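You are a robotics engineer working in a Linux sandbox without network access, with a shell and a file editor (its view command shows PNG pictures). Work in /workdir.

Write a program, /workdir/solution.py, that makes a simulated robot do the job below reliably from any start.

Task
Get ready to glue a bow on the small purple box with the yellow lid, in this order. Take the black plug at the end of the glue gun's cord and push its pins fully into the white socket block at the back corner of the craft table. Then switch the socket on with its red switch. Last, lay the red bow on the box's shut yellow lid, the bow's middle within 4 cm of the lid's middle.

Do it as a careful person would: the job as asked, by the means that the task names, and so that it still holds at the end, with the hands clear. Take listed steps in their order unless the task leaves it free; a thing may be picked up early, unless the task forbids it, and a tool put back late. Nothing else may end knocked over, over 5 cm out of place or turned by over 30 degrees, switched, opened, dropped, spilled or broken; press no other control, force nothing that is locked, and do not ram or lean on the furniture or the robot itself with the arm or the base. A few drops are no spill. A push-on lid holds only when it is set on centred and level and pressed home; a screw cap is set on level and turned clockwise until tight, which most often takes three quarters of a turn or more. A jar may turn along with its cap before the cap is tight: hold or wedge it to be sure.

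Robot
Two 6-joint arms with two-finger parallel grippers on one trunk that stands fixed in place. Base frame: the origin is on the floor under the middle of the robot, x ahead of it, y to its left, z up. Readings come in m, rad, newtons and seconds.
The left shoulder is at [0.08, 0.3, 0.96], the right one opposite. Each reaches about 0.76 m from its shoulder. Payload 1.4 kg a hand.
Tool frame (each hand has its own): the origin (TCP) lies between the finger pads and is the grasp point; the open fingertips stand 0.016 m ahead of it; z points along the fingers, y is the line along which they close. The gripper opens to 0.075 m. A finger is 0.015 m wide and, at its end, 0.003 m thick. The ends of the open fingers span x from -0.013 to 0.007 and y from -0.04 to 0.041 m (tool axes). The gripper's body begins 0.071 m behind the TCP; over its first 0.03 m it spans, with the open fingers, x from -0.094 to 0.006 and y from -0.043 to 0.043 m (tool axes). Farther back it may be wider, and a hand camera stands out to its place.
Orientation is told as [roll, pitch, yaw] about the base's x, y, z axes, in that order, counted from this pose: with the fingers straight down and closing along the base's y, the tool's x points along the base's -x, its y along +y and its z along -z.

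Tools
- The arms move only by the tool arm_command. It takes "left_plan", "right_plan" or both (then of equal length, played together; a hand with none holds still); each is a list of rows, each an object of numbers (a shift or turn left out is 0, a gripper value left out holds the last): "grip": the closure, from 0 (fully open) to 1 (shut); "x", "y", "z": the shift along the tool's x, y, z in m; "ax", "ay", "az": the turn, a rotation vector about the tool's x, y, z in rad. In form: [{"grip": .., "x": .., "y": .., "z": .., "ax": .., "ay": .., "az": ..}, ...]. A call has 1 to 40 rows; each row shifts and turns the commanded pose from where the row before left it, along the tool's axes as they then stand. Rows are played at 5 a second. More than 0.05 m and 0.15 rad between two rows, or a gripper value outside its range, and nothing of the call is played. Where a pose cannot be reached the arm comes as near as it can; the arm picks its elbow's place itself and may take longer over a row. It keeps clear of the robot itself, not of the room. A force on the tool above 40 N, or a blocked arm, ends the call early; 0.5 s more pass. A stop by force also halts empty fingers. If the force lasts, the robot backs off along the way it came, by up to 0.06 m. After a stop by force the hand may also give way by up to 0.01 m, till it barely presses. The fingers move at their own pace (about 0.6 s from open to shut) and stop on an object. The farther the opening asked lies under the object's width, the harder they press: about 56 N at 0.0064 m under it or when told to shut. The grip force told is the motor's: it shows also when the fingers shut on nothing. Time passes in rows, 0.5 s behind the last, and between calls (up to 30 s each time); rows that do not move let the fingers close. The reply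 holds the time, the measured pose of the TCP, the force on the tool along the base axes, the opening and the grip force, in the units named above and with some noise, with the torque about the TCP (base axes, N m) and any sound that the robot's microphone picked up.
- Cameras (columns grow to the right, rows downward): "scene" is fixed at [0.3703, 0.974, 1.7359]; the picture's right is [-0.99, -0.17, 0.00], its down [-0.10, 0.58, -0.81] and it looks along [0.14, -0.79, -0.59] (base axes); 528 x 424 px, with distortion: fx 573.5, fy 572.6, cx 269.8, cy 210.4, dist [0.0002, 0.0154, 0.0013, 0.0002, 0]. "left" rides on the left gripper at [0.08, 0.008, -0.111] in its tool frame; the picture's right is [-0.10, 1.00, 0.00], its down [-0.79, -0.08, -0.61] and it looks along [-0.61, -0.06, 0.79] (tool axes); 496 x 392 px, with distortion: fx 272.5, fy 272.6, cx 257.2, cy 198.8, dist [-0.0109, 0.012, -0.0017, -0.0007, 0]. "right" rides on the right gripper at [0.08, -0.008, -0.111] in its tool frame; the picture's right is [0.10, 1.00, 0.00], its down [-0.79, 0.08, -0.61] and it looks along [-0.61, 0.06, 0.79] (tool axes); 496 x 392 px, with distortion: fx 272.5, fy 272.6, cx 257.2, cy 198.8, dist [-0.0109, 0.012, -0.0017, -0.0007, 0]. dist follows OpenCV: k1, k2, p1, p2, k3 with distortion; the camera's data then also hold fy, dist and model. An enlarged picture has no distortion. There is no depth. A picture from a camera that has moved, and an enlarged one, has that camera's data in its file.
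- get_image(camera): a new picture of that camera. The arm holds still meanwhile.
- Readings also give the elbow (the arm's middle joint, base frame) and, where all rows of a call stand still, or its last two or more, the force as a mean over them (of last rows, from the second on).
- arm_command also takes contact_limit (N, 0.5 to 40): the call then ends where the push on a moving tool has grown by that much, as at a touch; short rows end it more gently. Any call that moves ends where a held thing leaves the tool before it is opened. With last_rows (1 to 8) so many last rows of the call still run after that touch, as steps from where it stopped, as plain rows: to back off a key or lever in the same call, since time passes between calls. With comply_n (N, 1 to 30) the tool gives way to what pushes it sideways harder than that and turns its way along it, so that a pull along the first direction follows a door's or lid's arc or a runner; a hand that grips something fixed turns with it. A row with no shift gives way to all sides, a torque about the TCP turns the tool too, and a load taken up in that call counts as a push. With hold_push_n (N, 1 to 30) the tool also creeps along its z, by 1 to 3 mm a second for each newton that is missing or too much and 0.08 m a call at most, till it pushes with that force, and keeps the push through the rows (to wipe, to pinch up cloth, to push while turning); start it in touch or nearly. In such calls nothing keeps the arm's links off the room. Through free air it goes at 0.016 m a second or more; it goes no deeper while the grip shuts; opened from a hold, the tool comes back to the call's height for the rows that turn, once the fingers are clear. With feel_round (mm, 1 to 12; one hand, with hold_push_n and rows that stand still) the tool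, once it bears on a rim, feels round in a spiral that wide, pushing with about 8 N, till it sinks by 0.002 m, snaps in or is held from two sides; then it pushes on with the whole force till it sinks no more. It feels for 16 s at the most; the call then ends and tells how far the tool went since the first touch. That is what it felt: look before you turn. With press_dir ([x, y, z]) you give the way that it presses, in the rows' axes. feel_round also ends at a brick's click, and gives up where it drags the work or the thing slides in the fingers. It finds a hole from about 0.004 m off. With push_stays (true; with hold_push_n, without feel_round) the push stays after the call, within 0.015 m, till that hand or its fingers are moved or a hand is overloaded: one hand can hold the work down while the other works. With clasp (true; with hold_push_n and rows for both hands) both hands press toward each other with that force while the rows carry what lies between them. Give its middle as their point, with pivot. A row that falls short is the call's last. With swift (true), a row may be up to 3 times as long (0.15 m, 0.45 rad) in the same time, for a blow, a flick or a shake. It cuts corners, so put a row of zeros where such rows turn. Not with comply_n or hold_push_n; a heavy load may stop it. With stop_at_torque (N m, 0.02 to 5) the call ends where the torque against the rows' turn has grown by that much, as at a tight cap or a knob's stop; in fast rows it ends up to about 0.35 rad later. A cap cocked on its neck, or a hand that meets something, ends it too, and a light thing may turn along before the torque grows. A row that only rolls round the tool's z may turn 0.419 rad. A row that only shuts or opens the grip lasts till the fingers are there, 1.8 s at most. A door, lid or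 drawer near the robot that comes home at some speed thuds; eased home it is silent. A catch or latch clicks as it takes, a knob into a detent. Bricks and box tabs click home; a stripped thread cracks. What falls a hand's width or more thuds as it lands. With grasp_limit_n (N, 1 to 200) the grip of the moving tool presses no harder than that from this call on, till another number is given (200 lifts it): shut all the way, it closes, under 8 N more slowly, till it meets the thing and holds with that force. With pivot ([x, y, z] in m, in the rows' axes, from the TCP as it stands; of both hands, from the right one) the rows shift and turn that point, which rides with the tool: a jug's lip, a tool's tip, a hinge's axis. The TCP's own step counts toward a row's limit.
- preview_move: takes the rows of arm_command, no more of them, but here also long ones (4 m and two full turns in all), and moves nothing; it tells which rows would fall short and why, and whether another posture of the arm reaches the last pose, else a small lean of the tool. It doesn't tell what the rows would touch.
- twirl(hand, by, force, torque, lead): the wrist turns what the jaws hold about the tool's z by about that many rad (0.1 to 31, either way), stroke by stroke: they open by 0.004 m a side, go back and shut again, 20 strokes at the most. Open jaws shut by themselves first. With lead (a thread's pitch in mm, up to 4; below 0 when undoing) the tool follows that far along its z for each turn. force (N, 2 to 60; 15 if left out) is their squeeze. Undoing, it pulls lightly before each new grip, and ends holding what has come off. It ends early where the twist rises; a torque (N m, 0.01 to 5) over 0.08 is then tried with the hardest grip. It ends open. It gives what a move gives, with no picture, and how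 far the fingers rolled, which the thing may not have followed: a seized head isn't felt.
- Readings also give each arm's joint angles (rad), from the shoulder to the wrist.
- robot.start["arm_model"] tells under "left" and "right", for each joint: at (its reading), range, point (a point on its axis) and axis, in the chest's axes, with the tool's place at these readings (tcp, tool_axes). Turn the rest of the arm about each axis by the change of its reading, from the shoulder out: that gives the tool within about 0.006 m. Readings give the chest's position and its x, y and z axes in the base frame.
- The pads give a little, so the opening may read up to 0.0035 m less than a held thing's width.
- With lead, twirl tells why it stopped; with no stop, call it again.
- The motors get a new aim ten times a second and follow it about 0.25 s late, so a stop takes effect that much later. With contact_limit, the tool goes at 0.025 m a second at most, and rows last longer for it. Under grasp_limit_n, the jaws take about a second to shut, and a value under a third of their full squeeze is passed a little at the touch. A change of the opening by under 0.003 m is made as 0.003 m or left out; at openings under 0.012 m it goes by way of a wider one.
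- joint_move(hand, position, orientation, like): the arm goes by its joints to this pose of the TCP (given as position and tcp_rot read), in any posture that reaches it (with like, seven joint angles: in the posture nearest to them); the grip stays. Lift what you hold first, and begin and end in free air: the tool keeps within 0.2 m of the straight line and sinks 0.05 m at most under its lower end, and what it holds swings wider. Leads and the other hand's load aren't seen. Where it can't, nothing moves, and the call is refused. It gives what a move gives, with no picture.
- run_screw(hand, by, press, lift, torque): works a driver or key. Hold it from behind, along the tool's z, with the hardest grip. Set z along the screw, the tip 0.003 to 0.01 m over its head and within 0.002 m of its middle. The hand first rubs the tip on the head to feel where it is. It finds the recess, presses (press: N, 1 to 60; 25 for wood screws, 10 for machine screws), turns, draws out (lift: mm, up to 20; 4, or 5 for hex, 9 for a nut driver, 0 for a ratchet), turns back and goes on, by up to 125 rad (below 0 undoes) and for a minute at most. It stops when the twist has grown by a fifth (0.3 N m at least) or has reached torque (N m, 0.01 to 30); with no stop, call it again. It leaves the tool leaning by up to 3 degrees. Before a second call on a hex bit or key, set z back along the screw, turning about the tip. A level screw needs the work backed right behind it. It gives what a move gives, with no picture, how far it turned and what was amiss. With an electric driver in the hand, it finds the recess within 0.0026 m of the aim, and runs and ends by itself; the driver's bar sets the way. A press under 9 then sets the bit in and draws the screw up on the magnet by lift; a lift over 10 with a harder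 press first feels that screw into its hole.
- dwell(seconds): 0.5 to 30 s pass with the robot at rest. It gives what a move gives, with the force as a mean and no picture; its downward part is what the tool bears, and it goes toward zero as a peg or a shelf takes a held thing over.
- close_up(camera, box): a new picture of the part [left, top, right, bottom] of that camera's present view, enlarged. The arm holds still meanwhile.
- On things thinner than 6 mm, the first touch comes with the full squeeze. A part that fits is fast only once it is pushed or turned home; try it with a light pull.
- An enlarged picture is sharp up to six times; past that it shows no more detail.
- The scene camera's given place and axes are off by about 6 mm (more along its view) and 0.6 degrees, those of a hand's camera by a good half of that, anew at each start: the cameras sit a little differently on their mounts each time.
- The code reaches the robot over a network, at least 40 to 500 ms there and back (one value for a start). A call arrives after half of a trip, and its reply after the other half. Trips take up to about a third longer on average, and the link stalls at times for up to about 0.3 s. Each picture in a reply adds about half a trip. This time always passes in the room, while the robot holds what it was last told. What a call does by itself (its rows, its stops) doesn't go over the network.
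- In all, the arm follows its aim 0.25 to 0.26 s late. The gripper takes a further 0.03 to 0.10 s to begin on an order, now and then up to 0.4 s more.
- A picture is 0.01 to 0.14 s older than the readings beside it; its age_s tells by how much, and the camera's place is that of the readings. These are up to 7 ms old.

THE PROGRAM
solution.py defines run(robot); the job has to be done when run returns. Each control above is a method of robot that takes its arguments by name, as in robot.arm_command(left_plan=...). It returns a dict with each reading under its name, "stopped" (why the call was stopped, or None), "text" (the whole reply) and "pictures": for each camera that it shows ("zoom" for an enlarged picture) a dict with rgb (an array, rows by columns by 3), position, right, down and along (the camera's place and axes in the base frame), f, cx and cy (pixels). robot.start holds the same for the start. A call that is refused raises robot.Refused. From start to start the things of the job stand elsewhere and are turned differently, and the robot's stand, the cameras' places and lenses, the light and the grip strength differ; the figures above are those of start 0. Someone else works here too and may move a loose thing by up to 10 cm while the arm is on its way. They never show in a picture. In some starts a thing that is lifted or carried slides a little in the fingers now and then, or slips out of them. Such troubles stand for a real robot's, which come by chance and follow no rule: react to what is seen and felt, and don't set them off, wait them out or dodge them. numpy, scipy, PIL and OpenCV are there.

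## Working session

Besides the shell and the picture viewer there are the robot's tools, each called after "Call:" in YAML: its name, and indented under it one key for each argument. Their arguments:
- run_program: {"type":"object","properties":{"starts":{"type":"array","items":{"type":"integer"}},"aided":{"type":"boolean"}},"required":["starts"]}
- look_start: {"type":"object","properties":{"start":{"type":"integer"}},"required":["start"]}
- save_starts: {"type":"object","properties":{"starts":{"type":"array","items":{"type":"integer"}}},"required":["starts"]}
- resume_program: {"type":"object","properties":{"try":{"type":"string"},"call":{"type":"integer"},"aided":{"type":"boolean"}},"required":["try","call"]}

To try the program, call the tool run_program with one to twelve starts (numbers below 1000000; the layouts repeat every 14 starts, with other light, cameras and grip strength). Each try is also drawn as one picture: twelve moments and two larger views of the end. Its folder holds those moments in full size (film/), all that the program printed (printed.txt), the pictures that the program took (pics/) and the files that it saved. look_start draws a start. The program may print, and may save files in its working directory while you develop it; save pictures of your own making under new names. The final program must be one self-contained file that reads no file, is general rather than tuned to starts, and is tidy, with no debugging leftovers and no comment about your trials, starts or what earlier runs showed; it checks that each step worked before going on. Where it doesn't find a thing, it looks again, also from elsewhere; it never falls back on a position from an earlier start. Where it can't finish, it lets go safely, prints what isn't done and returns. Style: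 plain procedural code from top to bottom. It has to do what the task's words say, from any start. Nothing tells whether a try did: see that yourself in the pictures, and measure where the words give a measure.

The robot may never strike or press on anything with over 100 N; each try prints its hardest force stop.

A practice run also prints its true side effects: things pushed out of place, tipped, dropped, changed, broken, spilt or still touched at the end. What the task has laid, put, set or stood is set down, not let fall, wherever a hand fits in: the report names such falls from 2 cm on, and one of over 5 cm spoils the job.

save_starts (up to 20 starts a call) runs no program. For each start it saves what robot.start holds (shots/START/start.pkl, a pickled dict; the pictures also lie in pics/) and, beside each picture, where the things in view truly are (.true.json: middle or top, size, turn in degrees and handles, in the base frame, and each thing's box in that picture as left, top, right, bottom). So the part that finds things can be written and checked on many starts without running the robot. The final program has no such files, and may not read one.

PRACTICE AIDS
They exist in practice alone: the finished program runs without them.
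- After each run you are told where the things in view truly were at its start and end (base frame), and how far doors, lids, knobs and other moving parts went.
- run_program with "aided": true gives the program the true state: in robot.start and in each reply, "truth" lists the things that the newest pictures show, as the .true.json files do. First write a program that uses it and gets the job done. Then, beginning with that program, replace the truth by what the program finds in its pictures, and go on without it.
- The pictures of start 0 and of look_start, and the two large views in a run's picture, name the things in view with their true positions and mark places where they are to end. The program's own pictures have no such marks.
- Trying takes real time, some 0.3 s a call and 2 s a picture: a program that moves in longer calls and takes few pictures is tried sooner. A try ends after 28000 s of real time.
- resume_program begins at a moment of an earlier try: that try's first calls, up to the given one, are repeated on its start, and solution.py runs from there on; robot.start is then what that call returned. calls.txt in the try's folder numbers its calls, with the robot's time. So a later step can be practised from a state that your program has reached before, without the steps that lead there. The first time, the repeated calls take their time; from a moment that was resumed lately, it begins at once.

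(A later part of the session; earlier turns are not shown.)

Call:
run_program:
  starts: [300,301,302,303,304,305,306,307,308,309,310,311]

```text
start 300: the program ran to its end; ended at 162 s after 142 calls; force stops 1, the hardest at 40 N; side effects: none; picture: runs/036_start300/film.png
truly, at the start (base frame, m): glue gun plug middle [0.431, 0.054, 0.841], turned -124.0 degrees; table socket middle [0.58, 0.35, 0.791], turned -90.0 degrees; socket switch middle [0.58, 0.282, 0.803], turned to -11.0 degrees (shut -11.0, open 11.0); bow middle [0.397, -0.238, 0.825], turned 121.0 degrees; keepsake box middle [0.412, -0.444, 0.882], turned 170.0 degrees; keepsake box drawer middle [0.415, -0.426, 0.842], slid to 0.0003 (shut 0.0, open 0.095); ink pad middle [0.315, -0.2, 0.827], turned -93.0 degrees; keepsake box lid middle [0.413, -0.44, 0.948], turned to -0.0 degrees (shut 0.0, open 110.0); hot glue stick middle [0.44, 0.47, 0.867], slid to 0.0 (shut 0.0, open 0.049); stick-on gem middle [0.445, -0.13, 0.825], turned -90.0 degrees; backing card middle [0.445, -0.107, 0.82], turned -90.0 degrees; top craft chest drawer middle [0.402, -0.18, 0.697], slid to 0.0 (shut 0.0, open 0.353); rubber stamp middle [0.32, -0.1, 0.851], turned -82.0 degrees; glue gun cord middle [0.217, 0.35, 0.776]; stick-on gem middle [0.445, -0.085, 0.825], turned -90.0 degrees; dial middle [0.62, -0.23, 0.868], turned to 0.0 degrees (shut 0.0, open 355.0)
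truly, at the end (base frame, m): glue gun plug middle [0.58, 0.35, 0.805], turned -90.0 degrees; table socket middle [0.58, 0.35, 0.791], turned -90.0 degrees; socket switch middle [0.58, 0.282, 0.803], turned to 11.0 degrees (shut -11.0, open 11.0); bow middle [0.413, -0.443, 0.956], turned 155.0 degrees; keepsake box middle [0.412, -0.444, 0.882], turned 170.0 degrees; keepsake box lid middle [0.413, -0.44, 0.948], turned to -0.0 degrees (shut 0.0, open 110.0); keepsake box drawer middle [0.415, -0.426, 0.842], slid to 0.0003 (shut 0.0, open 0.095); hot glue stick middle [0.44, 0.47, 0.867], slid to 0.0 (shut 0.0, open 0.049); ink pad middle [0.315, -0.2, 0.827], turned -93.0 degrees; glue gun cord middle [0.253, 0.414, 0.768]; glue gun middle [0.44, 0.554, 0.815], turned 90.0 degrees; rubber stamp middle [0.32, -0.1, 0.851], turned -82.0 degrees; stick-on gem middle [0.445, -0.13, 0.825], turned -90.0 degrees; backing card middle [0.445, -0.107, 0.82], turned -90.0 degrees; dial middle [0.62, -0.23, 0.868], turned to 0.0 degrees (shut 0.0, open 355.0); stick-on gem middle [0.445, -0.085, 0.825], turned -90.0 degrees
truly, parts that move: socket switch turns from -11 (shut) to 11 (open) degrees: -11 at the start, -11 to 11 on the way, 11 at the end; keepsake box drawer slides from 0 (shut) to 95 (open) mm: 0.3 at the start, 0.3 to 0.3 on the way, 0.3 at the end; keepsake box lid turns from 0 (shut) to 110 (open) degrees: -0 at the start, -0 to -0 on the way, -0 at the end; hot glue stick slides from 0 (shut) to 49 (open) mm: 0 at the start, 0 to 0 on the way, 0 at the end; top craft chest drawer slides from 0 (shut) to 353 (open) mm: 0 at the start, 0 to 0 on the way, 0 at the end; dial turns from 0 (shut) to 355 (open) degrees: 0 at the start, 0 to 0 on the way, 0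 at the end; small spray bottle trigger turns from 0 (shut) to 20 (open) degrees: -0 at the start, -0 to -0 on the way, -0 at the end
All done.

start 301: the program ran to its end; ended at 97 s after 56 calls; force stops 0; side effects: none; picture: runs/036_start301/film.png
truly, at the start (base frame, m): glue gun plug middle [0.535, 0.14, 0.841], turned 154.0 degrees; table socket middle [0.68, 0.4, 0.791], turned -90.0 degrees; socket switch middle [0.68, 0.332, 0.803], turned to -11.0 degrees (shut -11.0, open 11.0); bow middle [0.426, -0.27, 0.825], turned -45.0 degrees; keepsake box middle [0.624, -0.43, 0.882], turned -82.0 degrees; ink pad middle [0.415, -0.15, 0.827], turned -93.0 degrees; glue gun cord middle [0.335, 0.409, 0.775]; keepsake box drawer middle [0.606, -0.433, 0.842], slid to 0.0 (shut 0.0, open 0.095); rubber stamp middle [0.42, -0.05, 0.851], turned -82.0 degrees; hot glue stick middle [0.54, 0.52, 0.867], slid to 0.0 (shut 0.0, open 0.049); keepsake box lid middle [0.62, -0.431, 0.948], turned to -0.0 degrees (shut 0.0, open 110.0); stick-on gem middle [0.545, -0.08, 0.825], turned -90.0 degrees; top craft chest drawer middle [0.502, -0.13, 0.697], slid to 0.0 (shut 0.0, open 0.353); backing card middle [0.545, -0.057, 0.82], turned -90.0 degrees; stick-on gem middle [0.545, -0.035, 0.825], turned -90.0 degrees; glue gun middle [0.54, 0.604, 0.815], turned 90.0 degrees
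truly, at the end (base frame, m): glue gun plug middle [0.54, 0.128, 0.841], turned 159.0 degrees; table socket middle [0.68, 0.4, 0.791], turned -90.0 degrees; socket switch middle [0.68, 0.332, 0.803], turned to -11.0 degrees (shut -11.0, open 11.0); bow middle [0.426, -0.27, 0.825], turned -45.0 degrees; keepsake box middle [0.624, -0.43, 0.882], turned -82.0 degrees; glue gun cord middle [0.335, 0.407, 0.775]; keepsake box lid middle [0.62, -0.431, 0.948], turned to -0.0 degrees (shut 0.0, open 110.0); ink pad middle [0.415, -0.15, 0.827], turned -93.0 degrees; keepsake box drawer middle [0.606, -0.433, 0.842], slid to 0.0 (shut 0.0, open 0.095); rubber stamp middle [0.42, -0.05, 0.851], turned -82.0 degrees; stick-on gem middle [0.545, -0.08, 0.825], turned -90.0 degrees
truly, parts that move: socket switch turns from -11 (shut) to 11 (open) degrees: -11 at the start, -11 to -11 on the way, -11 at the end; keepsake box drawer slides from 0 (shut) to 95 (open) mm: 0 at the start, 0 to 0 on the way, 0 at the end; hot glue stick slides from 0 (shut) to 49 (open) mm: 0 at the start, 0 to 0 on the way, 0 at the end; keepsake box lid turns from 0 (shut) to 110 (open) degrees: -0 at the start, -0 to -0 on the way, -0 at the end; top craft chest drawer slides from 0 (shut) to 353 (open) mm: 0 at the start, 0 to 0 on the way, 0 at the end; small spray bottle trigger turns from 0 (shut) to 20 (open) degrees: -0 at the start, -0 to -0 on the way, -0 at the end
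Not done: push the plug into the socket; switch the socket on; lay the bow on the lid (no grasp of the plug can be reached).

start 302: the program ran to its end; ended at 159 s after 122 calls; force stops 0; side effects: none; picture: runs/036_start302/film.png
truly, at the start (base frame, m): glue gun plug middle [0.424, 0.13, 0.841], turned -133.0 degrees; table socket middle [0.68, 0.35, 0.791], turned -90.0 degrees; socket switch middle [0.68, 0.282, 0.803], turned to -11.0 degrees (shut -11.0, open 11.0); bow middle [0.636, -0.24, 0.825], turned -74.0 degrees; keepsake box middle [0.502, -0.421, 0.882], turned -98.0 degrees; ink pad middle [0.415, -0.2, 0.827], turned -93.0 degrees; glue gun cord middle [0.275, 0.386, 0.772]; keepsake box drawer middle [0.484, -0.419, 0.842], slid to 0.0 (shut 0.0, open 0.095); hot glue stick middle [0.54, 0.47, 0.867], slid to 0.0 (shut 0.0, open 0.049); rubber stamp middle [0.42, -0.1, 0.851], turned -82.0 degrees; keepsake box lid middle [0.498, -0.42, 0.948], turned to -0.0 degrees (shut 0.0, open 110.0); glue gun middle [0.54, 0.554, 0.815], turned 90.0 degrees; top craft chest drawer middle [0.502, -0.18, 0.697], slid to 0.0 (shut 0.0, open 0.353); glue gun trigger middle [0.54, 0.547, 0.807], turned to -0.0 degrees (shut 0.0, open 24.0); stick-on gem middle [0.545, -0.13, 0.825], turned -90.0 degrees; backing card middle [0.545, -0.107, 0.82], turned -90.0 degrees
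truly, at the end (base frame, m): glue gun plug middle [0.68, 0.35, 0.805], turned -90.0 degrees; table socket middle [0.68, 0.35, 0.791], turned -90.0 degrees; socket switch middle [0.68, 0.282, 0.803], turned to 11.0 degrees (shut -11.0, open 11.0); bow middle [0.502, -0.423, 0.956], turned -53.0 degrees; keepsake box middle [0.504, -0.423, 0.882], turned -97.0 degrees; keepsake box lid middle [0.501, -0.422, 0.948], turned to -0.0 degrees (shut 0.0, open 110.0); keepsake box drawer middle [0.487, -0.42, 0.842], slid to 0.0 (shut 0.0, open 0.095); ink pad middle [0.415, -0.2, 0.827], turned -93.0 degrees; glue gun cord middle [0.358, 0.418, 0.767]; hot glue stick middle [0.54, 0.47, 0.867], slid to 0.0 (shut 0.0, open 0.049); rubber stamp middle [0.42, -0.1, 0.851], turned -82.0 degrees; glue gun middle [0.54, 0.554, 0.815], turned 90.0 degrees; glue gun trigger middle [0.54, 0.547, 0.807], turned to -0.0 degrees (shut 0.0, open 24.0); stick-on gem middle [0.545, -0.13, 0.825], turned -90.0 degrees; backing card middle [0.545, -0.107, 0.82], turned -90.0 degrees; stick-on gem middle [0.545, -0.085, 0.825], turned -90.0 degrees
truly, parts that move: socket switch turns from -11 (shut) to 11 (open) degrees: -11 at the start, -11 to 11 on the way, 11 at the end; keepsake box drawer slides from 0 (shut) to 95 (open) mm: 0 at the start, 0 to 0 on the way, 0 at the end; hot glue stick slides from 0 (shut) to 49 (open) mm: 0 at the start, 0 to 0 on the way, 0 at the end; keepsake box lid turns from 0 (shut) to 110 (open) degrees: -0 at the start, -0 to -0 on the way, -0 at the end; top craft chest drawer slides from 0 (shut) to 353 (open) mm: 0 at the start, 0 to 0 on the way, 0 at the end; glue gun trigger turns from 0 (shut) to 24 (open) degrees: -0 at the start, -0 to -0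 on the way, -0 at the end; small spray bottle trigger turns from 0 (shut) to 20 (open) degrees: -0 at the start, -0 to -0 on the way, -0 at the end; dial turns from 0 (shut) to 355 (open) degrees: 0 at the start, 0 to 0 on the way, 0 at the end
All done.

start 303: the program ran to its end; ended at 207 s after 130 calls; force stops 0; side effects: none; picture: runs/036_start303/film.png
truly, at the start (base frame, m): glue gun plug middle [0.425, 0.114, 0.841], turned 54.0 degrees; table socket middle [0.63, 0.35, 0.791], turned -90.0 degrees; socket switch middle [0.63, 0.282, 0.803], turned to -11.0 degrees (shut -11.0, open 11.0); bow middle [0.479, -0.18, 0.825], turned -8.0 degrees; keepsake box middle [0.471, -0.418, 0.882], turned -15.0 degrees; ink pad middle [0.365, -0.2, 0.827], turned -93.0 degrees; rubber stamp middle [0.37, -0.1, 0.851], turned -82.0 degrees; glue gun cord middle [0.304, 0.347, 0.777]; stick-on gem middle [0.495, -0.13, 0.825], turned -90.0 degrees; backing card middle [0.495, -0.107, 0.82], turned -90.0 degrees; stick-on gem middle [0.495, -0.085, 0.825], turned -90.0 degrees; hot glue stick middle [0.49, 0.47, 0.867], slid to 0.0 (shut 0.0, open 0.049); top craft chest drawer middle [0.452, -0.18, 0.697], slid to 0.0 (shut 0.0, open 0.353); keepsake box lid middle [0.47, -0.422, 0.948], turned to -0.0 degrees (shut 0.0, open 110.0); glue gun middle [0.49, 0.554, 0.815], turned 90.0 degrees; sponge middle [0.62, -0.12, 0.836]
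truly, at the end (base frame, m): glue gun plug middle [0.63, 0.35, 0.805], turned 90.0 degrees; table socket middle [0.63, 0.35, 0.791], turned -90.0 degrees; socket switch middle [0.63, 0.282, 0.803], turned to 11.0 degrees (shut -11.0, open 11.0); bow middle [0.465, -0.42, 0.956], turned -17.0 degrees; keepsake box middle [0.471, -0.418, 0.882], turned -15.0 degrees; keepsake box lid middle [0.47, -0.422, 0.948], turned to -0.0 degrees (shut 0.0, open 110.0); hot glue stick middle [0.49, 0.47, 0.867], slid to 0.0 (shut 0.0, open 0.049); ink pad middle [0.365, -0.2, 0.827], turned -93.0 degrees; glue gun cord middle [0.378, 0.419, 0.769]; glue gun middle [0.49, 0.554, 0.815], turned 90.0 degrees; rubber stamp middle [0.37, -0.1, 0.851], turned -82.0 degrees; stick-on gem middle [0.497, -0.131, 0.825], turned -89.0 degrees; backing card middle [0.497, -0.108, 0.82], turned -89.0 degrees; stick-on gem middle [0.497, -0.086, 0.825], turned -89.0 degrees; dial middle [0.67, -0.23, 0.868], turned to 0.0 degrees (shut 0.0, open 355.0); paint bottle middle [0.648, -0.225, 1.336], turned -90.0 degrees
truly, parts that move: socket switch turns from -11 (shut) to 11 (open) degrees: -11 at the start, -11 to 11 on the way, 11 at the end; hot glue stick slides from 0 (shut) to 49 (open) mm: 0 at the start, 0 to 0 on the way, 0 at the end; top craft chest drawer slides from 0 (shut) to 353 (open) mm: 0 at the start, 0 to 0 on the way, 0 at the end; keepsake box lid turns from 0 (shut) to 110 (open) degrees: -0 at the start, -0 to -0 on the way, -0 at the end; small spray bottle trigger turns from 0 (shut) to 20 (open) degrees: -0 at the start, -0 to -0 on the way, -0 at the end; dial turns from 0 (shut) to 355 (open) degrees: 0 at the start, 0 to 0 on the way, 0 at the end
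All done.

start 304: the program ran to its end; ended at 209 s after 143 calls; force stops 0; side effects: none; picture: runs/036_start304/film.png
truly, at the start (base frame, m): glue gun plug middle [0.523, 0.078, 0.841], turned -108.0 degrees; table socket middle [0.58, 0.4, 0.791], turned -90.0 degrees; socket switch middle [0.58, 0.332, 0.803], turned to -11.0 degrees (shut -11.0, open 11.0); bow middle [0.53, -0.151, 0.825], turned -10.0 degrees; keepsake box middle [0.589, -0.394, 0.882], turned -74.0 degrees; ink pad middle [0.315, -0.15, 0.827], turned -93.0 degrees; glue gun cord middle [0.245, 0.378, 0.781]; keepsake box drawer middle [0.572, -0.399, 0.842], slid to 0.0 (shut 0.0, open 0.095); keepsake box lid middle [0.585, -0.395, 0.948], turned to -0.0 degrees (shut 0.0, open 110.0); stick-on gem middle [0.445, -0.08, 0.825], turned -90.0 degrees; top craft chest drawer middle [0.402, -0.13, 0.697], slid to 0.0 (shut 0.0, open 0.353); dial middle [0.62, -0.18, 0.868], turned to 0.0 degrees (shut 0.0, open 355.0); backing card middle [0.445, -0.057, 0.82], turned -90.0 degrees; bead jar lid middle [0.62, 0.17, 0.909], turned -90.0 degrees; kitchen timer middle [0.62, -0.18, 0.837], turned -90.0 degrees; rubber stamp middle [0.32, -0.05, 0.851], turned -82.0 degrees
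truly, at the end (base frame, m): glue gun plug middle [0.58, 0.4, 0.805], turned -90.0 degrees; table socket middle [0.58, 0.4, 0.791], turned -90.0 degrees; socket switch middle [0.58, 0.332, 0.803], turned to 11.0 degrees (shut -11.0, open 11.0); bow middle [0.587, -0.395, 0.956], turned -30.0 degrees; keepsake box middle [0.586, -0.392, 0.882], turned -74.0 degrees; keepsake box lid middle [0.582, -0.393, 0.948], turned to -0.0 degrees (shut 0.0, open 110.0); ink pad middle [0.315, -0.15, 0.827], turned -93.0 degrees; keepsake box drawer middle [0.568, -0.397, 0.842], slid to 0.0001 (shut 0.0, open 0.095); glue gun cord middle [0.246, 0.458, 0.767]; glue gun middle [0.44, 0.604, 0.815], turned 90.0 degrees; rubber stamp middle [0.32, -0.05, 0.851], turned -82.0 degrees; bead jar lid middle [0.62, 0.17, 0.909], turned -90.0 degrees; paint bottle middle [0.569, 0.194, 1.336], turned -84.0 degrees; stick-on gem middle [0.445, -0.08, 0.825], turned -90.0 degrees; dial middle [0.62, -0.18, 0.868], turned to 0.0 degrees (shut 0.0, open 355.0); backing card middle [0.445, -0.057, 0.82], turned -90.0 degrees
truly, parts that move: socket switch turns from -11 (shut) to 11 (open) degrees: -11 at the start, -11 to 11 on the way, 11 at the end; keepsake box drawer slides from 0 (shut) to 95 (open) mm: 0 at the start, 0 to 0.1 on the way, 0.1 at the end; keepsake box lid turns from 0 (shut) to 110 (open) degrees: -0 at the start, -0 to -0 on the way, -0 at the end; top craft chest drawer slides from 0 (shut) to 353 (open) mm: 0 at the start, 0 to 0 on the way, 0 at the end; dial turns from 0 (shut) to 355 (open) degrees: 0 at the start, 0 to 0 on the way, 0 at the end; small spray bottle trigger turns from 0 (shut) to 20 (open) degrees: -0 at the start, -0 to -0 on the way, -0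 at the end
All done.

start 305: the program ran to its end; ended at 174 s after 146 calls; force stops 0; side effects: none; picture: runs/036_start305/film.png
truly, at the start (base frame, m): glue gun plug middle [0.537, 0.111, 0.841], turned 43.0 degrees; table socket middle [0.63, 0.35, 0.791], turned -90.0 degrees; socket switch middle [0.63, 0.282, 0.803], turned to -11.0 degrees (shut -11.0, open 11.0); bow middle [0.537, -0.234, 0.825], turned -78.0 degrees; keepsake box middle [0.501, -0.416, 0.882], turned 112.0 degrees; ink pad middle [0.365, -0.2, 0.827], turned -93.0 degrees; rubber stamp middle [0.37, -0.1, 0.851], turned -82.0 degrees; stick-on gem middle [0.495, -0.13, 0.825], turned -90.0 degrees; glue gun cord middle [0.314, 0.202, 0.788]; backing card middle [0.495, -0.107, 0.82], turned -90.0 degrees; stick-on gem middle [0.495, -0.085, 0.825], turned -90.0 degrees; hot glue stick middle [0.49, 0.47, 0.867], slid to 0.0 (shut 0.0, open 0.049); top craft chest drawer middle [0.452, -0.18, 0.697], slid to 0.0 (shut 0.0, open 0.353); keepsake box drawer middle [0.518, -0.409, 0.842], slid to 0.0 (shut 0.0, open 0.095); keepsake box lid middle [0.505, -0.415, 0.948], turned to -0.0 degrees (shut 0.0, open 110.0); glue gun middle [0.49, 0.554, 0.815], turned 90.0 degrees
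truly, at the end (base frame, m): glue gun plug middle [0.63, 0.35, 0.805], turned 90.0 degrees; table socket middle [0.63, 0.35, 0.791], turned -90.0 degrees; socket switch middle [0.63, 0.282, 0.803], turned to 11.0 degrees (shut -11.0, open 11.0); bow middle [0.575, -0.417, 0.956], turned -21.0 degrees; keepsake box middle [0.567, -0.417, 0.882], turned 113.0 degrees; keepsake box lid middle [0.57, -0.415, 0.948], turned to -0.0 degrees (shut 0.0, open 110.0); hot glue stick middle [0.49, 0.47, 0.867], slid to 0.0 (shut 0.0, open 0.049); ink pad middle [0.365, -0.2, 0.827], turned -93.0 degrees; glue gun cord middle [0.395, 0.289, 0.796]; keepsake box drawer middle [0.583, -0.41, 0.842], slid to 0.0001 (shut 0.0, open 0.095); rubber stamp middle [0.37, -0.1, 0.851], turned -82.0 degrees; glue gun middle [0.49, 0.554, 0.815], turned 90.0 degrees; glue gun trigger middle [0.49, 0.547, 0.807], turned to -0.0 degrees (shut 0.0, open 24.0); stick-on gem middle [0.495, -0.13, 0.825], turned -90.0 degrees; backing card middle [0.495, -0.107, 0.82], turned -90.0 degrees; stick-on gem middle [0.495, -0.085, 0.825], turned -90.0 degrees
truly, parts that move: socket switch turns from -11 (shut) to 11 (open) degrees: -11 at the start, -11 to 11 on the way, 11 at the end; hot glue stick slides from 0 (shut) to 49 (open) mm: 0 at the start, 0 to 0 on the way, 0 at the end; top craft chest drawer slides from 0 (shut) to 353 (open) mm: 0 at the start, 0 to 0 on the way, 0 at the end; keepsake box drawer slides from 0 (shut) to 95 (open) mm: 0 at the start, 0 to 0.1 on the way, 0.1 at the end; keepsake box lid turns from 0 (shut) to 110 (open) degrees: -0 at the start, -0 to -0 on the way, -0 at the end; glue gun trigger turns from 0 (shut) to 24 (open) degrees: -0 at the start, -0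 to -0 on the way, -0 at the end; dial turns from 0 (shut) to 355 (open) degrees: 0 at the start, 0 to 0 on the way, 0 at the end
All done.

start 306: the program ran to its end; ended at 216 s after 149 calls; force stops 0; side effects: none; picture: runs/036_start306/film.png
truly, at the start (base frame, m): glue gun plug middle [0.49, 0.012, 0.841], turned -162.0 degrees; table socket middle [0.63, 0.35, 0.791], turned -90.0 degrees; socket switch middle [0.63, 0.282, 0.803], turned to -11.0 degrees (shut -11.0, open 11.0); bow middle [0.525, -0.239, 0.825], turned 102.0 degrees; keepsake box middle [0.493, -0.4, 0.882], turned 5.0 degrees; ink pad middle [0.365, -0.2, 0.827], turned -93.0 degrees; rubber stamp middle [0.37, -0.1, 0.851], turned -82.0 degrees; stick-on gem middle [0.495, -0.13, 0.825], turned -90.0 degrees; glue gun cord middle [0.276, 0.338, 0.778]; backing card middle [0.495, -0.107, 0.82], turned -90.0 degrees; stick-on gem middle [0.495, -0.085, 0.825], turned -90.0 degrees; hot glue stick middle [0.49, 0.47, 0.867], slid to 0.0 (shut 0.0, open 0.049); top craft chest drawer middle [0.452, -0.18, 0.697], slid to 0.0 (shut 0.0, open 0.353); keepsake box lid middle [0.493, -0.404, 0.948], turned to -0.0 degrees (shut 0.0, open 110.0); glue gun middle [0.49, 0.554, 0.815], turned 90.0 degrees; sponge middle [0.62, -0.12, 0.836]
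truly, at the end (base frame, m): glue gun plug middle [0.63, 0.35, 0.805], turned -90.0 degrees; table socket middle [0.63, 0.35, 0.791], turned -90.0 degrees; socket switch middle [0.63, 0.282, 0.803], turned to 11.0 degrees (shut -11.0, open 11.0); bow middle [0.498, -0.411, 0.956], turned 169.0 degrees; keepsake box middle [0.493, -0.403, 0.882], turned 6.0 degrees; keepsake box lid middle [0.493, -0.407, 0.948], turned to -0.0 degrees (shut 0.0, open 110.0); hot glue stick middle [0.49, 0.47, 0.867], slid to 0.0 (shut 0.0, open 0.049); ink pad middle [0.365, -0.2, 0.827], turned -93.0 degrees; glue gun cord middle [0.288, 0.401, 0.768]; glue gun middle [0.49, 0.554, 0.815], turned 90.0 degrees; rubber stamp middle [0.37, -0.1, 0.851], turned -82.0 degrees; glue gun trigger middle [0.49, 0.547, 0.807], turned to -0.0 degrees (shut 0.0, open 24.0); stick-on gem middle [0.495, -0.13, 0.825], turned -90.0 degrees; backing card middle [0.495, -0.107, 0.82], turned -90.0 degrees; stick-on gem middle [0.495, -0.085, 0.825], turned -90.0 degrees; dial middle [0.67, -0.23, 0.868], turned to 0.0 degrees (shut 0.0, open 355.0)
truly, parts that move: socket switch turns from -11 (shut) to 11 (open) degrees: -11 at the start, -11 to 11 on the way, 11 at the end; hot glue stick slides from 0 (shut) to 49 (open) mm: 0 at the start, 0 to 0 on the way, 0 at the end; top craft chest drawer slides from 0 (shut) to 353 (open) mm: 0 at the start, 0 to 0 on the way, 0 at the end; keepsake box lid turns from 0 (shut) to 110 (open) degrees: -0 at the start, -0 to -0 on the way, -0 at the end; glue gun trigger turns from 0 (shut) to 24 (open) degrees: -0 at the start, -0 to -0 on the way, -0 at the end; small spray bottle trigger turns from 0 (shut) to 20 (open) degrees: -0 at the start,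 -0 to -0 on the way, -0 at the end; dial turns from 0 (shut) to 355 (open) degrees: 0 at the start, 0 to 0 on the way, 0 at the end
All done.

start 307: the program ran to its end; ended at 162 s after 133 calls; force stops 0; side effects: none; picture: runs/036_start307/film.png
truly, at the start (base frame, m): glue gun plug middle [0.462, 0.134, 0.841], turned -22.0 degrees; table socket middle [0.58, 0.4, 0.791], turned -90.0 degrees; socket switch middle [0.58, 0.332, 0.803], turned to -11.0 degrees (shut -11.0, open 11.0); bow middle [0.484, -0.186, 0.825], turned -20.0 degrees; keepsake box middle [0.592, -0.417, 0.882], turned -24.0 degrees; ink pad middle [0.315, -0.15, 0.827], turned -93.0 degrees; glue gun cord middle [0.211, 0.361, 0.782]; hot glue stick middle [0.44, 0.52, 0.867], slid to 0.0 (shut 0.0, open 0.049); stick-on gem middle [0.445, -0.08, 0.825], turned -90.0 degrees; keepsake box lid middle [0.59, -0.421, 0.948], turned to -0.0 degrees (shut 0.0, open 110.0); dial middle [0.62, -0.18, 0.868], turned to 0.0 degrees (shut 0.0, open 355.0); top craft chest drawer middle [0.402, -0.13, 0.697], slid to 0.0 (shut 0.0, open 0.353); backing card middle [0.445, -0.057, 0.82], turned -90.0 degrees; kitchen timer middle [0.62, -0.18, 0.837], turned -90.0 degrees; bead jar lid middle [0.62, 0.17, 0.909], turned -90.0 degrees; bead jar middle [0.62, 0.17, 0.866], turned -90.0 degrees
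truly, at the end (base frame, m): glue gun plug middle [0.58, 0.4, 0.805], turned -90.0 degrees; table socket middle [0.58, 0.4, 0.791], turned -90.0 degrees; socket switch middle [0.58, 0.332, 0.803], turned to 11.0 degrees (shut -11.0, open 11.0); bow middle [0.596, -0.426, 0.956], turned -16.0 degrees; keepsake box middle [0.589, -0.416, 0.882], turned -24.0 degrees; hot glue stick middle [0.44, 0.52, 0.867], slid to 0.0 (shut 0.0, open 0.049); keepsake box lid middle [0.588, -0.42, 0.948], turned to -0.0 degrees (shut 0.0, open 110.0); ink pad middle [0.315, -0.15, 0.827], turned -93.0 degrees; glue gun cord middle [0.253, 0.473, 0.767]; keepsake box drawer middle [0.582, -0.433, 0.842], slid to 0.0 (shut 0.0, open 0.095); glue gun middle [0.44, 0.604, 0.815], turned 90.0 degrees; paint bottle middle [0.569, 0.194, 1.336], turned -84.0 degrees; rubber stamp middle [0.32, -0.05, 0.851], turned -82.0 degrees; bead jar lid middle [0.62, 0.17, 0.909], turned -90.0 degrees; stick-on gem middle [0.445, -0.08, 0.825], turned -90.0 degrees; dial middle [0.62, -0.18, 0.868], turned to 0.0 degrees (shut 0.0, open 355.0)
truly, parts that move: socket switch turns from -11 (shut) to 11 (open) degrees: -11 at the start, -11 to 11 on the way, 11 at the end; hot glue stick slides from 0 (shut) to 49 (open) mm: 0 at the start, 0 to 0 on the way, 0 at the end; keepsake box lid turns from 0 (shut) to 110 (open) degrees: -0 at the start, -0 to -0 on the way, -0 at the end; dial turns from 0 (shut) to 355 (open) degrees: 0 at the start, 0 to 0 on the way, 0 at the end; top craft chest drawer slides from 0 (shut) to 353 (open) mm: 0 at the start, 0 to 0 on the way, 0 at the end; small spray bottle trigger turns from 0 (shut) to 20 (open) degrees: -0 at the start, -0 to -0 on the way, -0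 at the end; keepsake box drawer slides from 0 (shut) to 95 (open) mm: 0 at the start, 0 to 0 on the way, 0 at the end
All done.

start 308: the program ran to its end; ended at 225 s after 181 calls; force stops 0; side effects: none; picture: runs/036_start308/film.png
truly, at the start (base frame, m): glue gun plug middle [0.576, 0.032, 0.841], turned -101.0 degrees; table socket middle [0.68, 0.35, 0.791], turned -90.0 degrees; socket switch middle [0.68, 0.282, 0.803], turned to -11.0 degrees (shut -11.0, open 11.0); bow middle [0.523, -0.25, 0.825], turned 162.0 degrees; keepsake box middle [0.516, -0.433, 0.882], turned 171.0 degrees; glue gun cord middle [0.324, 0.332, 0.78]; ink pad middle [0.415, -0.2, 0.827], turned -93.0 degrees; hot glue stick middle [0.54, 0.47, 0.867], slid to 0.0 (shut 0.0, open 0.049); rubber stamp middle [0.42, -0.1, 0.851], turned -82.0 degrees; keepsake box drawer middle [0.519, -0.415, 0.842], slid to 0.0 (shut 0.0, open 0.095); keepsake box lid middle [0.517, -0.429, 0.948], turned to -0.0 degrees (shut 0.0, open 110.0); glue gun middle [0.54, 0.554, 0.815], turned 90.0 degrees; glue gun trigger middle [0.54, 0.547, 0.807], turned to -0.0 degrees (shut 0.0, open 24.0); top craft chest drawer middle [0.502, -0.18, 0.697], slid to 0.0 (shut 0.0, open 0.353); stick-on gem middle [0.545, -0.13, 0.825], turned -90.0 degrees; backing card middle [0.545, -0.107, 0.82], turned -90.0 degrees
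truly, at the end (base frame, m): glue gun plug middle [0.68, 0.35, 0.805], turned -90.0 degrees; table socket middle [0.68, 0.35, 0.791], turned -90.0 degrees; socket switch middle [0.68, 0.282, 0.803], turned to 11.0 degrees (shut -11.0, open 11.0); bow middle [0.51, -0.428, 0.956], turned 162.0 degrees; keepsake box middle [0.518, -0.431, 0.882], turned 171.0 degrees; keepsake box lid middle [0.518, -0.427, 0.948], turned to -0.0 degrees (shut 0.0, open 110.0); keepsake box drawer middle [0.521, -0.413, 0.842], slid to 0.0 (shut 0.0, open 0.095); ink pad middle [0.415, -0.2, 0.827], turned -93.0 degrees; glue gun cord middle [0.348, 0.414, 0.767]; hot glue stick middle [0.54, 0.47, 0.867], slid to 0.0 (shut 0.0, open 0.049); rubber stamp middle [0.42, -0.1, 0.851], turned -82.0 degrees; glue gun middle [0.54, 0.554, 0.815], turned 90.0 degrees; glue gun trigger middle [0.54, 0.547, 0.807], turned to -0.0 degrees (shut 0.0, open 24.0); stick-on gem middle [0.545, -0.13, 0.825], turned -90.0 degrees; backing card middle [0.545, -0.107, 0.82], turned -90.0 degrees; stick-on gem middle [0.545, -0.085, 0.825], turned -90.0 degrees
truly, parts that move: socket switch turns from -11 (shut) to 11 (open) degrees: -11 at the start, -11 to 11 on the way, 11 at the end; hot glue stick slides from 0 (shut) to 49 (open) mm: 0 at the start, 0 to 0 on the way, 0 at the end; keepsake box drawer slides from 0 (shut) to 95 (open) mm: 0 at the start, 0 to 0 on the way, 0 at the end; keepsake box lid turns from 0 (shut) to 110 (open) degrees: -0 at the start, -0 to -0 on the way, -0 at the end; glue gun trigger turns from 0 (shut) to 24 (open) degrees: -0 at the start, -0 to -0 on the way, -0 at the end; top craft chest drawer slides from 0 (shut) to 353 (open) mm: 0 at the start, 0 to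 0 on the way, 0 at the end; small spray bottle trigger turns from 0 (shut) to 20 (open) degrees: -0 at the start, -0 to -0 on the way, -0 at the end; dial turns from 0 (shut) to 355 (open) degrees: 0 at the start, 0 to 0 on the way, 0 at the end
All done.

start 309: the program ran to its end; ended at 200 s after 167 calls; force stops 0; side effects: none; picture: runs/036_start309/film.png
truly, at the start (base frame, m): glue gun plug middle [0.454, 0.136, 0.841], turned -95.0 degrees; table socket middle [0.68, 0.35, 0.791], turned -90.0 degrees; socket switch middle [0.68, 0.282, 0.803], turned to -11.0 degrees (shut -11.0, open 11.0); bow middle [0.556, -0.231, 0.825], turned -18.0 degrees; keepsake box middle [0.54, -0.414, 0.882], turned -71.0 degrees; ink pad middle [0.415, -0.2, 0.827], turned -93.0 degrees; glue gun cord middle [0.274, 0.381, 0.774]; hot glue stick middle [0.54, 0.47, 0.867], slid to 0.0 (shut 0.0, open 0.049); rubber stamp middle [0.42, -0.1, 0.851], turned -82.0 degrees; keepsake box drawer middle [0.523, -0.42, 0.842], slid to 0.0 (shut 0.0, open 0.095); keepsake box lid middle [0.536, -0.415, 0.948], turned to -0.0 degrees (shut 0.0, open 110.0); glue gun middle [0.54, 0.554, 0.815], turned 90.0 degrees; glue gun trigger middle [0.54, 0.547, 0.807], turned to -0.0 degrees (shut 0.0, open 24.0); top craft chest drawer middle [0.502, -0.18, 0.697], slid to 0.0 (shut 0.0, open 0.353); stick-on gem middle [0.545, -0.13, 0.825], turned -90.0 degrees; backing card middle [0.545, -0.107, 0.82], turned -90.0 degrees
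truly, at the end (base frame, m): glue gun plug middle [0.68, 0.35, 0.805], turned -90.0 degrees; table socket middle [0.68, 0.35, 0.791], turned -90.0 degrees; socket switch middle [0.68, 0.282, 0.803], turned to 11.0 degrees (shut -11.0, open 11.0); bow middle [0.537, -0.412, 0.956], turned -27.0 degrees; keepsake box middle [0.543, -0.411, 0.882], turned -71.0 degrees; keepsake box lid middle [0.539, -0.412, 0.948], turned to -0.0 degrees (shut 0.0, open 110.0); ink pad middle [0.415, -0.2, 0.827], turned -93.0 degrees; keepsake box drawer middle [0.526, -0.416, 0.842], slid to 0.0001 (shut 0.0, open 0.095); glue gun cord middle [0.364, 0.425, 0.768]; hot glue stick middle [0.54, 0.47, 0.867], slid to 0.0 (shut 0.0, open 0.049); rubber stamp middle [0.42, -0.1, 0.851], turned -82.0 degrees; glue gun middle [0.54, 0.554, 0.815], turned 90.0 degrees; glue gun trigger middle [0.54, 0.547, 0.807], turned to -0.0 degrees (shut 0.0, open 24.0); stick-on gem middle [0.545, -0.13, 0.825], turned -90.0 degrees; alcohol bottle cap middle [0.31, 0.71, 0.863], turned -100.0 degrees; backing card middle [0.545, -0.107, 0.82], turned -90.0 degrees
truly, parts that move: socket switch turns from -11 (shut) to 11 (open) degrees: -11 at the start, -11 to 11 on the way, 11 at the end; hot glue stick slides from 0 (shut) to 49 (open) mm: 0 at the start, 0 to 0 on the way, 0 at the end; keepsake box drawer slides from 0 (shut) to 95 (open) mm: 0 at the start, 0 to 0.1 on the way, 0.1 at the end; keepsake box lid turns from 0 (shut) to 110 (open) degrees: -0 at the start, -0 to -0 on the way, -0 at the end; glue gun trigger turns from 0 (shut) to 24 (open) degrees: -0 at the start, -0 to -0 on the way, -0 at the end; top craft chest drawer slides from 0 (shut) to 353 (open) mm: 0 at the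 start, 0 to 0 on the way, 0 at the end; small spray bottle trigger turns from 0 (shut) to 20 (open) degrees: -0 at the start, -0 to -0 on the way, -0 at the end; dial turns from 0 (shut) to 355 (open) degrees: 0 at the start, 0 to 0 on the way, 0 at the end
All done.

start 310: the program ran to its end; ended at 214 s after 131 calls; force stops 0; side effects: none; picture: runs/036_start310/film.png
truly, at the start (base frame, m): glue gun plug middle [0.391, 0.03, 0.841], turned -28.0 degrees; table socket middle [0.63, 0.35, 0.791], turned -90.0 degrees; socket switch middle [0.63, 0.282, 0.803], turned to -11.0 degrees (shut -11.0, open 11.0); bow middle [0.501, -0.23, 0.825], turned -4.0 degrees; keepsake box middle [0.444, -0.415, 0.882], turned 17.0 degrees; ink pad middle [0.365, -0.2, 0.827], turned -93.0 degrees; rubber stamp middle [0.37, -0.1, 0.851], turned -82.0 degrees; stick-on gem middle [0.495, -0.13, 0.825], turned -90.0 degrees; backing card middle [0.495, -0.107, 0.82], turned -90.0 degrees; stick-on gem middle [0.495, -0.085, 0.825], turned -90.0 degrees; hot glue stick middle [0.49, 0.47, 0.867], slid to 0.0 (shut 0.0, open 0.049); top craft chest drawer middle [0.452, -0.18, 0.697], slid to 0.0 (shut 0.0, open 0.353); keepsake box lid middle [0.445, -0.419, 0.948], turned to -0.0 degrees (shut 0.0, open 110.0); glue gun cord middle [0.216, 0.315, 0.776]; glue gun middle [0.49, 0.554, 0.815], turned 90.0 degrees; sponge middle [0.62, -0.12, 0.836]
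truly, at the end (base frame, m): glue gun plug middle [0.63, 0.35, 0.805], turned 90.0 degrees; table socket middle [0.63, 0.35, 0.791], turned -90.0 degrees; socket switch middle [0.63, 0.282, 0.803], turned to 11.0 degrees (shut -11.0, open 11.0); bow middle [0.448, -0.414, 0.956], turned -15.0 degrees; keepsake box middle [0.444, -0.415, 0.882], turned 17.0 degrees; keepsake box lid middle [0.445, -0.419, 0.948], turned to -0.0 degrees (shut 0.0, open 110.0); hot glue stick middle [0.49, 0.47, 0.867], slid to 0.0 (shut 0.0, open 0.049); ink pad middle [0.365, -0.2, 0.827], turned -93.0 degrees; glue gun cord middle [0.367, 0.35, 0.773]; rubber stamp middle [0.37, -0.1, 0.851], turned -82.0 degrees; glue gun middle [0.49, 0.554, 0.815], turned 90.0 degrees; glue gun trigger middle [0.49, 0.547, 0.807], turned to -0.0 degrees (shut 0.0, open 24.0); stick-on gem middle [0.495, -0.13, 0.825], turned -90.0 degrees; backing card middle [0.495, -0.107, 0.82], turned -90.0 degrees; stick-on gem middle [0.495, -0.085, 0.825], turned -90.0 degrees; dial middle [0.67, -0.23, 0.868], turned to 0.0 degrees (shut 0.0, open 355.0)
truly, parts that move: socket switch turns from -11 (shut) to 11 (open) degrees: -11 at the start, -11 to 11 on the way, 11 at the end; hot glue stick slides from 0 (shut) to 49 (open) mm: 0 at the start, 0 to 0 on the way, 0 at the end; top craft chest drawer slides from 0 (shut) to 353 (open) mm: 0 at the start, 0 to 0 on the way, 0 at the end; keepsake box lid turns from 0 (shut) to 110 (open) degrees: -0 at the start, -0 to -0 on the way, -0 at the end; glue gun trigger turns from 0 (shut) to 24 (open) degrees: -0 at the start, -0 to -0 on the way, -0 at the end; small spray bottle trigger turns from 0 (shut) to 20 (open) degrees: -0 at the start, -0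 to -0 on the way, -0 at the end; dial turns from 0 (shut) to 355 (open) degrees: 0 at the start, 0 to 0 on the way, 0 at the end
All done.

start 311: the program ran to its end; ended at 196 s after 142 calls; force stops 0; side effects: none; picture: runs/036_start311/film.png
truly, at the start (base frame, m): glue gun plug middle [0.435, 0.149, 0.841], turned -28.0 degrees; table socket middle [0.63, 0.35, 0.791], turned -90.0 degrees; socket switch middle [0.63, 0.282, 0.803], turned to -11.0 degrees (shut -11.0, open 11.0); bow middle [0.426, -0.208, 0.825], turned 95.0 degrees; keepsake box middle [0.38, -0.451, 0.882], turned 125.0 degrees; ink pad middle [0.365, -0.2, 0.827], turned -93.0 degrees; keepsake box drawer middle [0.395, -0.441, 0.842], slid to 0.0 (shut 0.0, open 0.095); stick-on gem middle [0.495, -0.13, 0.825], turned -90.0 degrees; dial middle [0.67, -0.23, 0.868], turned to 0.0 degrees (shut 0.0, open 355.0); kitchen timer middle [0.67, -0.23, 0.837], turned -90.0 degrees; hot glue stick middle [0.49, 0.47, 0.867], slid to 0.0 (shut 0.0, open 0.049); keepsake box lid middle [0.383, -0.449, 0.948], turned to -0.0 degrees (shut 0.0, open 110.0); backing card middle [0.495, -0.107, 0.82], turned -90.0 degrees; glue gun cord middle [0.227, 0.362, 0.778]; top craft chest drawer middle [0.452, -0.18, 0.697], slid to 0.0 (shut 0.0, open 0.353); sponge middle [0.62, -0.12, 0.836]
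truly, at the end (base frame, m): glue gun plug middle [0.63, 0.35, 0.805], turned -90.0 degrees; table socket middle [0.63, 0.35, 0.791], turned -90.0 degrees; socket switch middle [0.63, 0.282, 0.803], turned to 11.0 degrees (shut -11.0, open 11.0); bow middle [0.38, -0.455, 0.956], turned -27.0 degrees; keepsake box middle [0.38, -0.451, 0.882], turned 125.0 degrees; keepsake box lid middle [0.383, -0.449, 0.948], turned to -0.0 degrees (shut 0.0, open 110.0); keepsake box drawer middle [0.395, -0.441, 0.842], slid to 0.0 (shut 0.0, open 0.095); hot glue stick middle [0.49, 0.47, 0.867], slid to 0.0 (shut 0.0, open 0.049); ink pad middle [0.365, -0.2, 0.827], turned -93.0 degrees; glue gun cord middle [0.309, 0.436, 0.768]; glue gun middle [0.49, 0.554, 0.815], turned 90.0 degrees; rubber stamp middle [0.37, -0.1, 0.851], turned -82.0 degrees; stick-on gem middle [0.495, -0.13, 0.825], turned -90.0 degrees; backing card middle [0.495, -0.107, 0.82], turned -90.0 degrees; stick-on gem middle [0.495, -0.085, 0.825], turned -90.0 degrees; dial middle [0.67, -0.23, 0.868], turned to 0.0 degrees (shut 0.0, open 355.0)
truly, parts that move: socket switch turns from -11 (shut) to 11 (open) degrees: -11 at the start, -11 to 11 on the way, 11 at the end; keepsake box drawer slides from 0 (shut) to 95 (open) mm: 0 at the start, 0 to 0 on the way, 0 at the end; dial turns from 0 (shut) to 355 (open) degrees: 0 at the start, 0 to 0 on the way, 0 at the end; hot glue stick slides from 0 (shut) to 49 (open) mm: 0 at the start, 0 to 0 on the way, 0 at the end; keepsake box lid turns from 0 (shut) to 110 (open) degrees: -0 at the start, -0 to -0 on the way, -0 at the end; top craft chest drawer slides from 0 (shut) to 353 (open) mm: 0 at the start, 0 to 0 on the way, 0 at the end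; small spray bottle trigger turns from 0 (shut) to 20 (open) degrees: -0 at the start, -0 to -0 on the way, -0 at the end
All done.
```

```bash
cd /workdir; ls runs | tail -15; ls runs/036_start301 runs/036_start301/pics; cat runs/036_start301/printed.txt; cut -c1-260 runs/036_start301/calls.txt
```

```text
035_start245
035_start248
035_start263
036_start300
036_start301
036_start302
036_start303
036_start304
036_start305
036_start306
036_start307
036_start308
036_start309
036_start310
036_start311
runs/036_start301:
calls.txt
film
film.png
pics
printed.txt
solution.py

runs/036_start301/pics:
000_left.json
000_left.png
000_right.json
000_right.png
000_scene.json
000_scene.png
001_right.json
001_right.png
007_left.json
007_left.png
013_scene.json
013_scene.png
014_zoom.json
014_zoom.png
018_zoom.json
018_zoom.png
019_scene.json
019_scene.png
020_zoom.json
020_zoom.png
021_zoom.json
021_zoom.png
022_zoom.json
022_zoom.png
028_left.json
028_left.png
029_zoom.json
029_zoom.png
033_zoom.json
033_zoom.png
040_zoom.json
040_zoom.png
042_zoom.json
042_zoom.png
045_zoom.json
045_zoom.png
047_zoom.json
047_zoom.png
049_zoom.json
049_zoom.png
057_scene.json
057_scene.png
058_zoom.json
058_zoom.png
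062_zoom.json
062_zoom.png
Not done: push the plug into the socket; switch the socket on; lay the bow on the lid (no grasp of the plug can be reached).
1 0.2 s get_image
2 3.4 s arm_command
3 5.5 s arm_command
4 7.3 s arm_command
5 8.3 s joint_move
6 8.6 s get_image
7 10.5 s arm_command
8 12.2 s arm_command
9 14.0 s arm_command
10 15.0 s joint_move
11 15.3 s get_image
12 15.7 s close_up
13 19.5 s arm_command
14 21.3 s arm_command
15 21.6 s close_up
16 22.3 s get_image
17 22.8 s close_up
18 23.7 s close_up
19 27.8 s close_up
20 34.3 s arm_command
21 37.5 s arm_command
22 38.7 s arm_command
23 39.0 s get_image
24 39.5 s close_up
25 42.6 s arm_command
26 44.0 s arm_command
27 44.3 s close_up
28 46.2 s arm_command
29 47.5 s arm_command
30 51.6 s arm_command
31 53.0 s arm_command
32 53.4 s close_up
33 55.4 s arm_command
34 55.7 s close_up
35 57.7 s arm_command
36 58.0 s close_up
37 59.5 s arm_command
38 59.8 s close_up
39 61.4 s arm_command
40 61.6 s close_up
41 63.2 s arm_command
42 65.1 s arm_command
43 66.3 s arm_command
44 68.3 s arm_command
45 69.3 s joint_move
46 69.6 s get_image
47 70.1 s close_up
48 74.3 s arm_command
49 75.7 s arm_command
50 76.0 s close_up
51 86.9 s arm_command
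52 88.9 s arm_command
53 90.1 s arm_command
54 93.4 s arm_command
55 95.5 s arm_command
56 96.9 s arm_command
```

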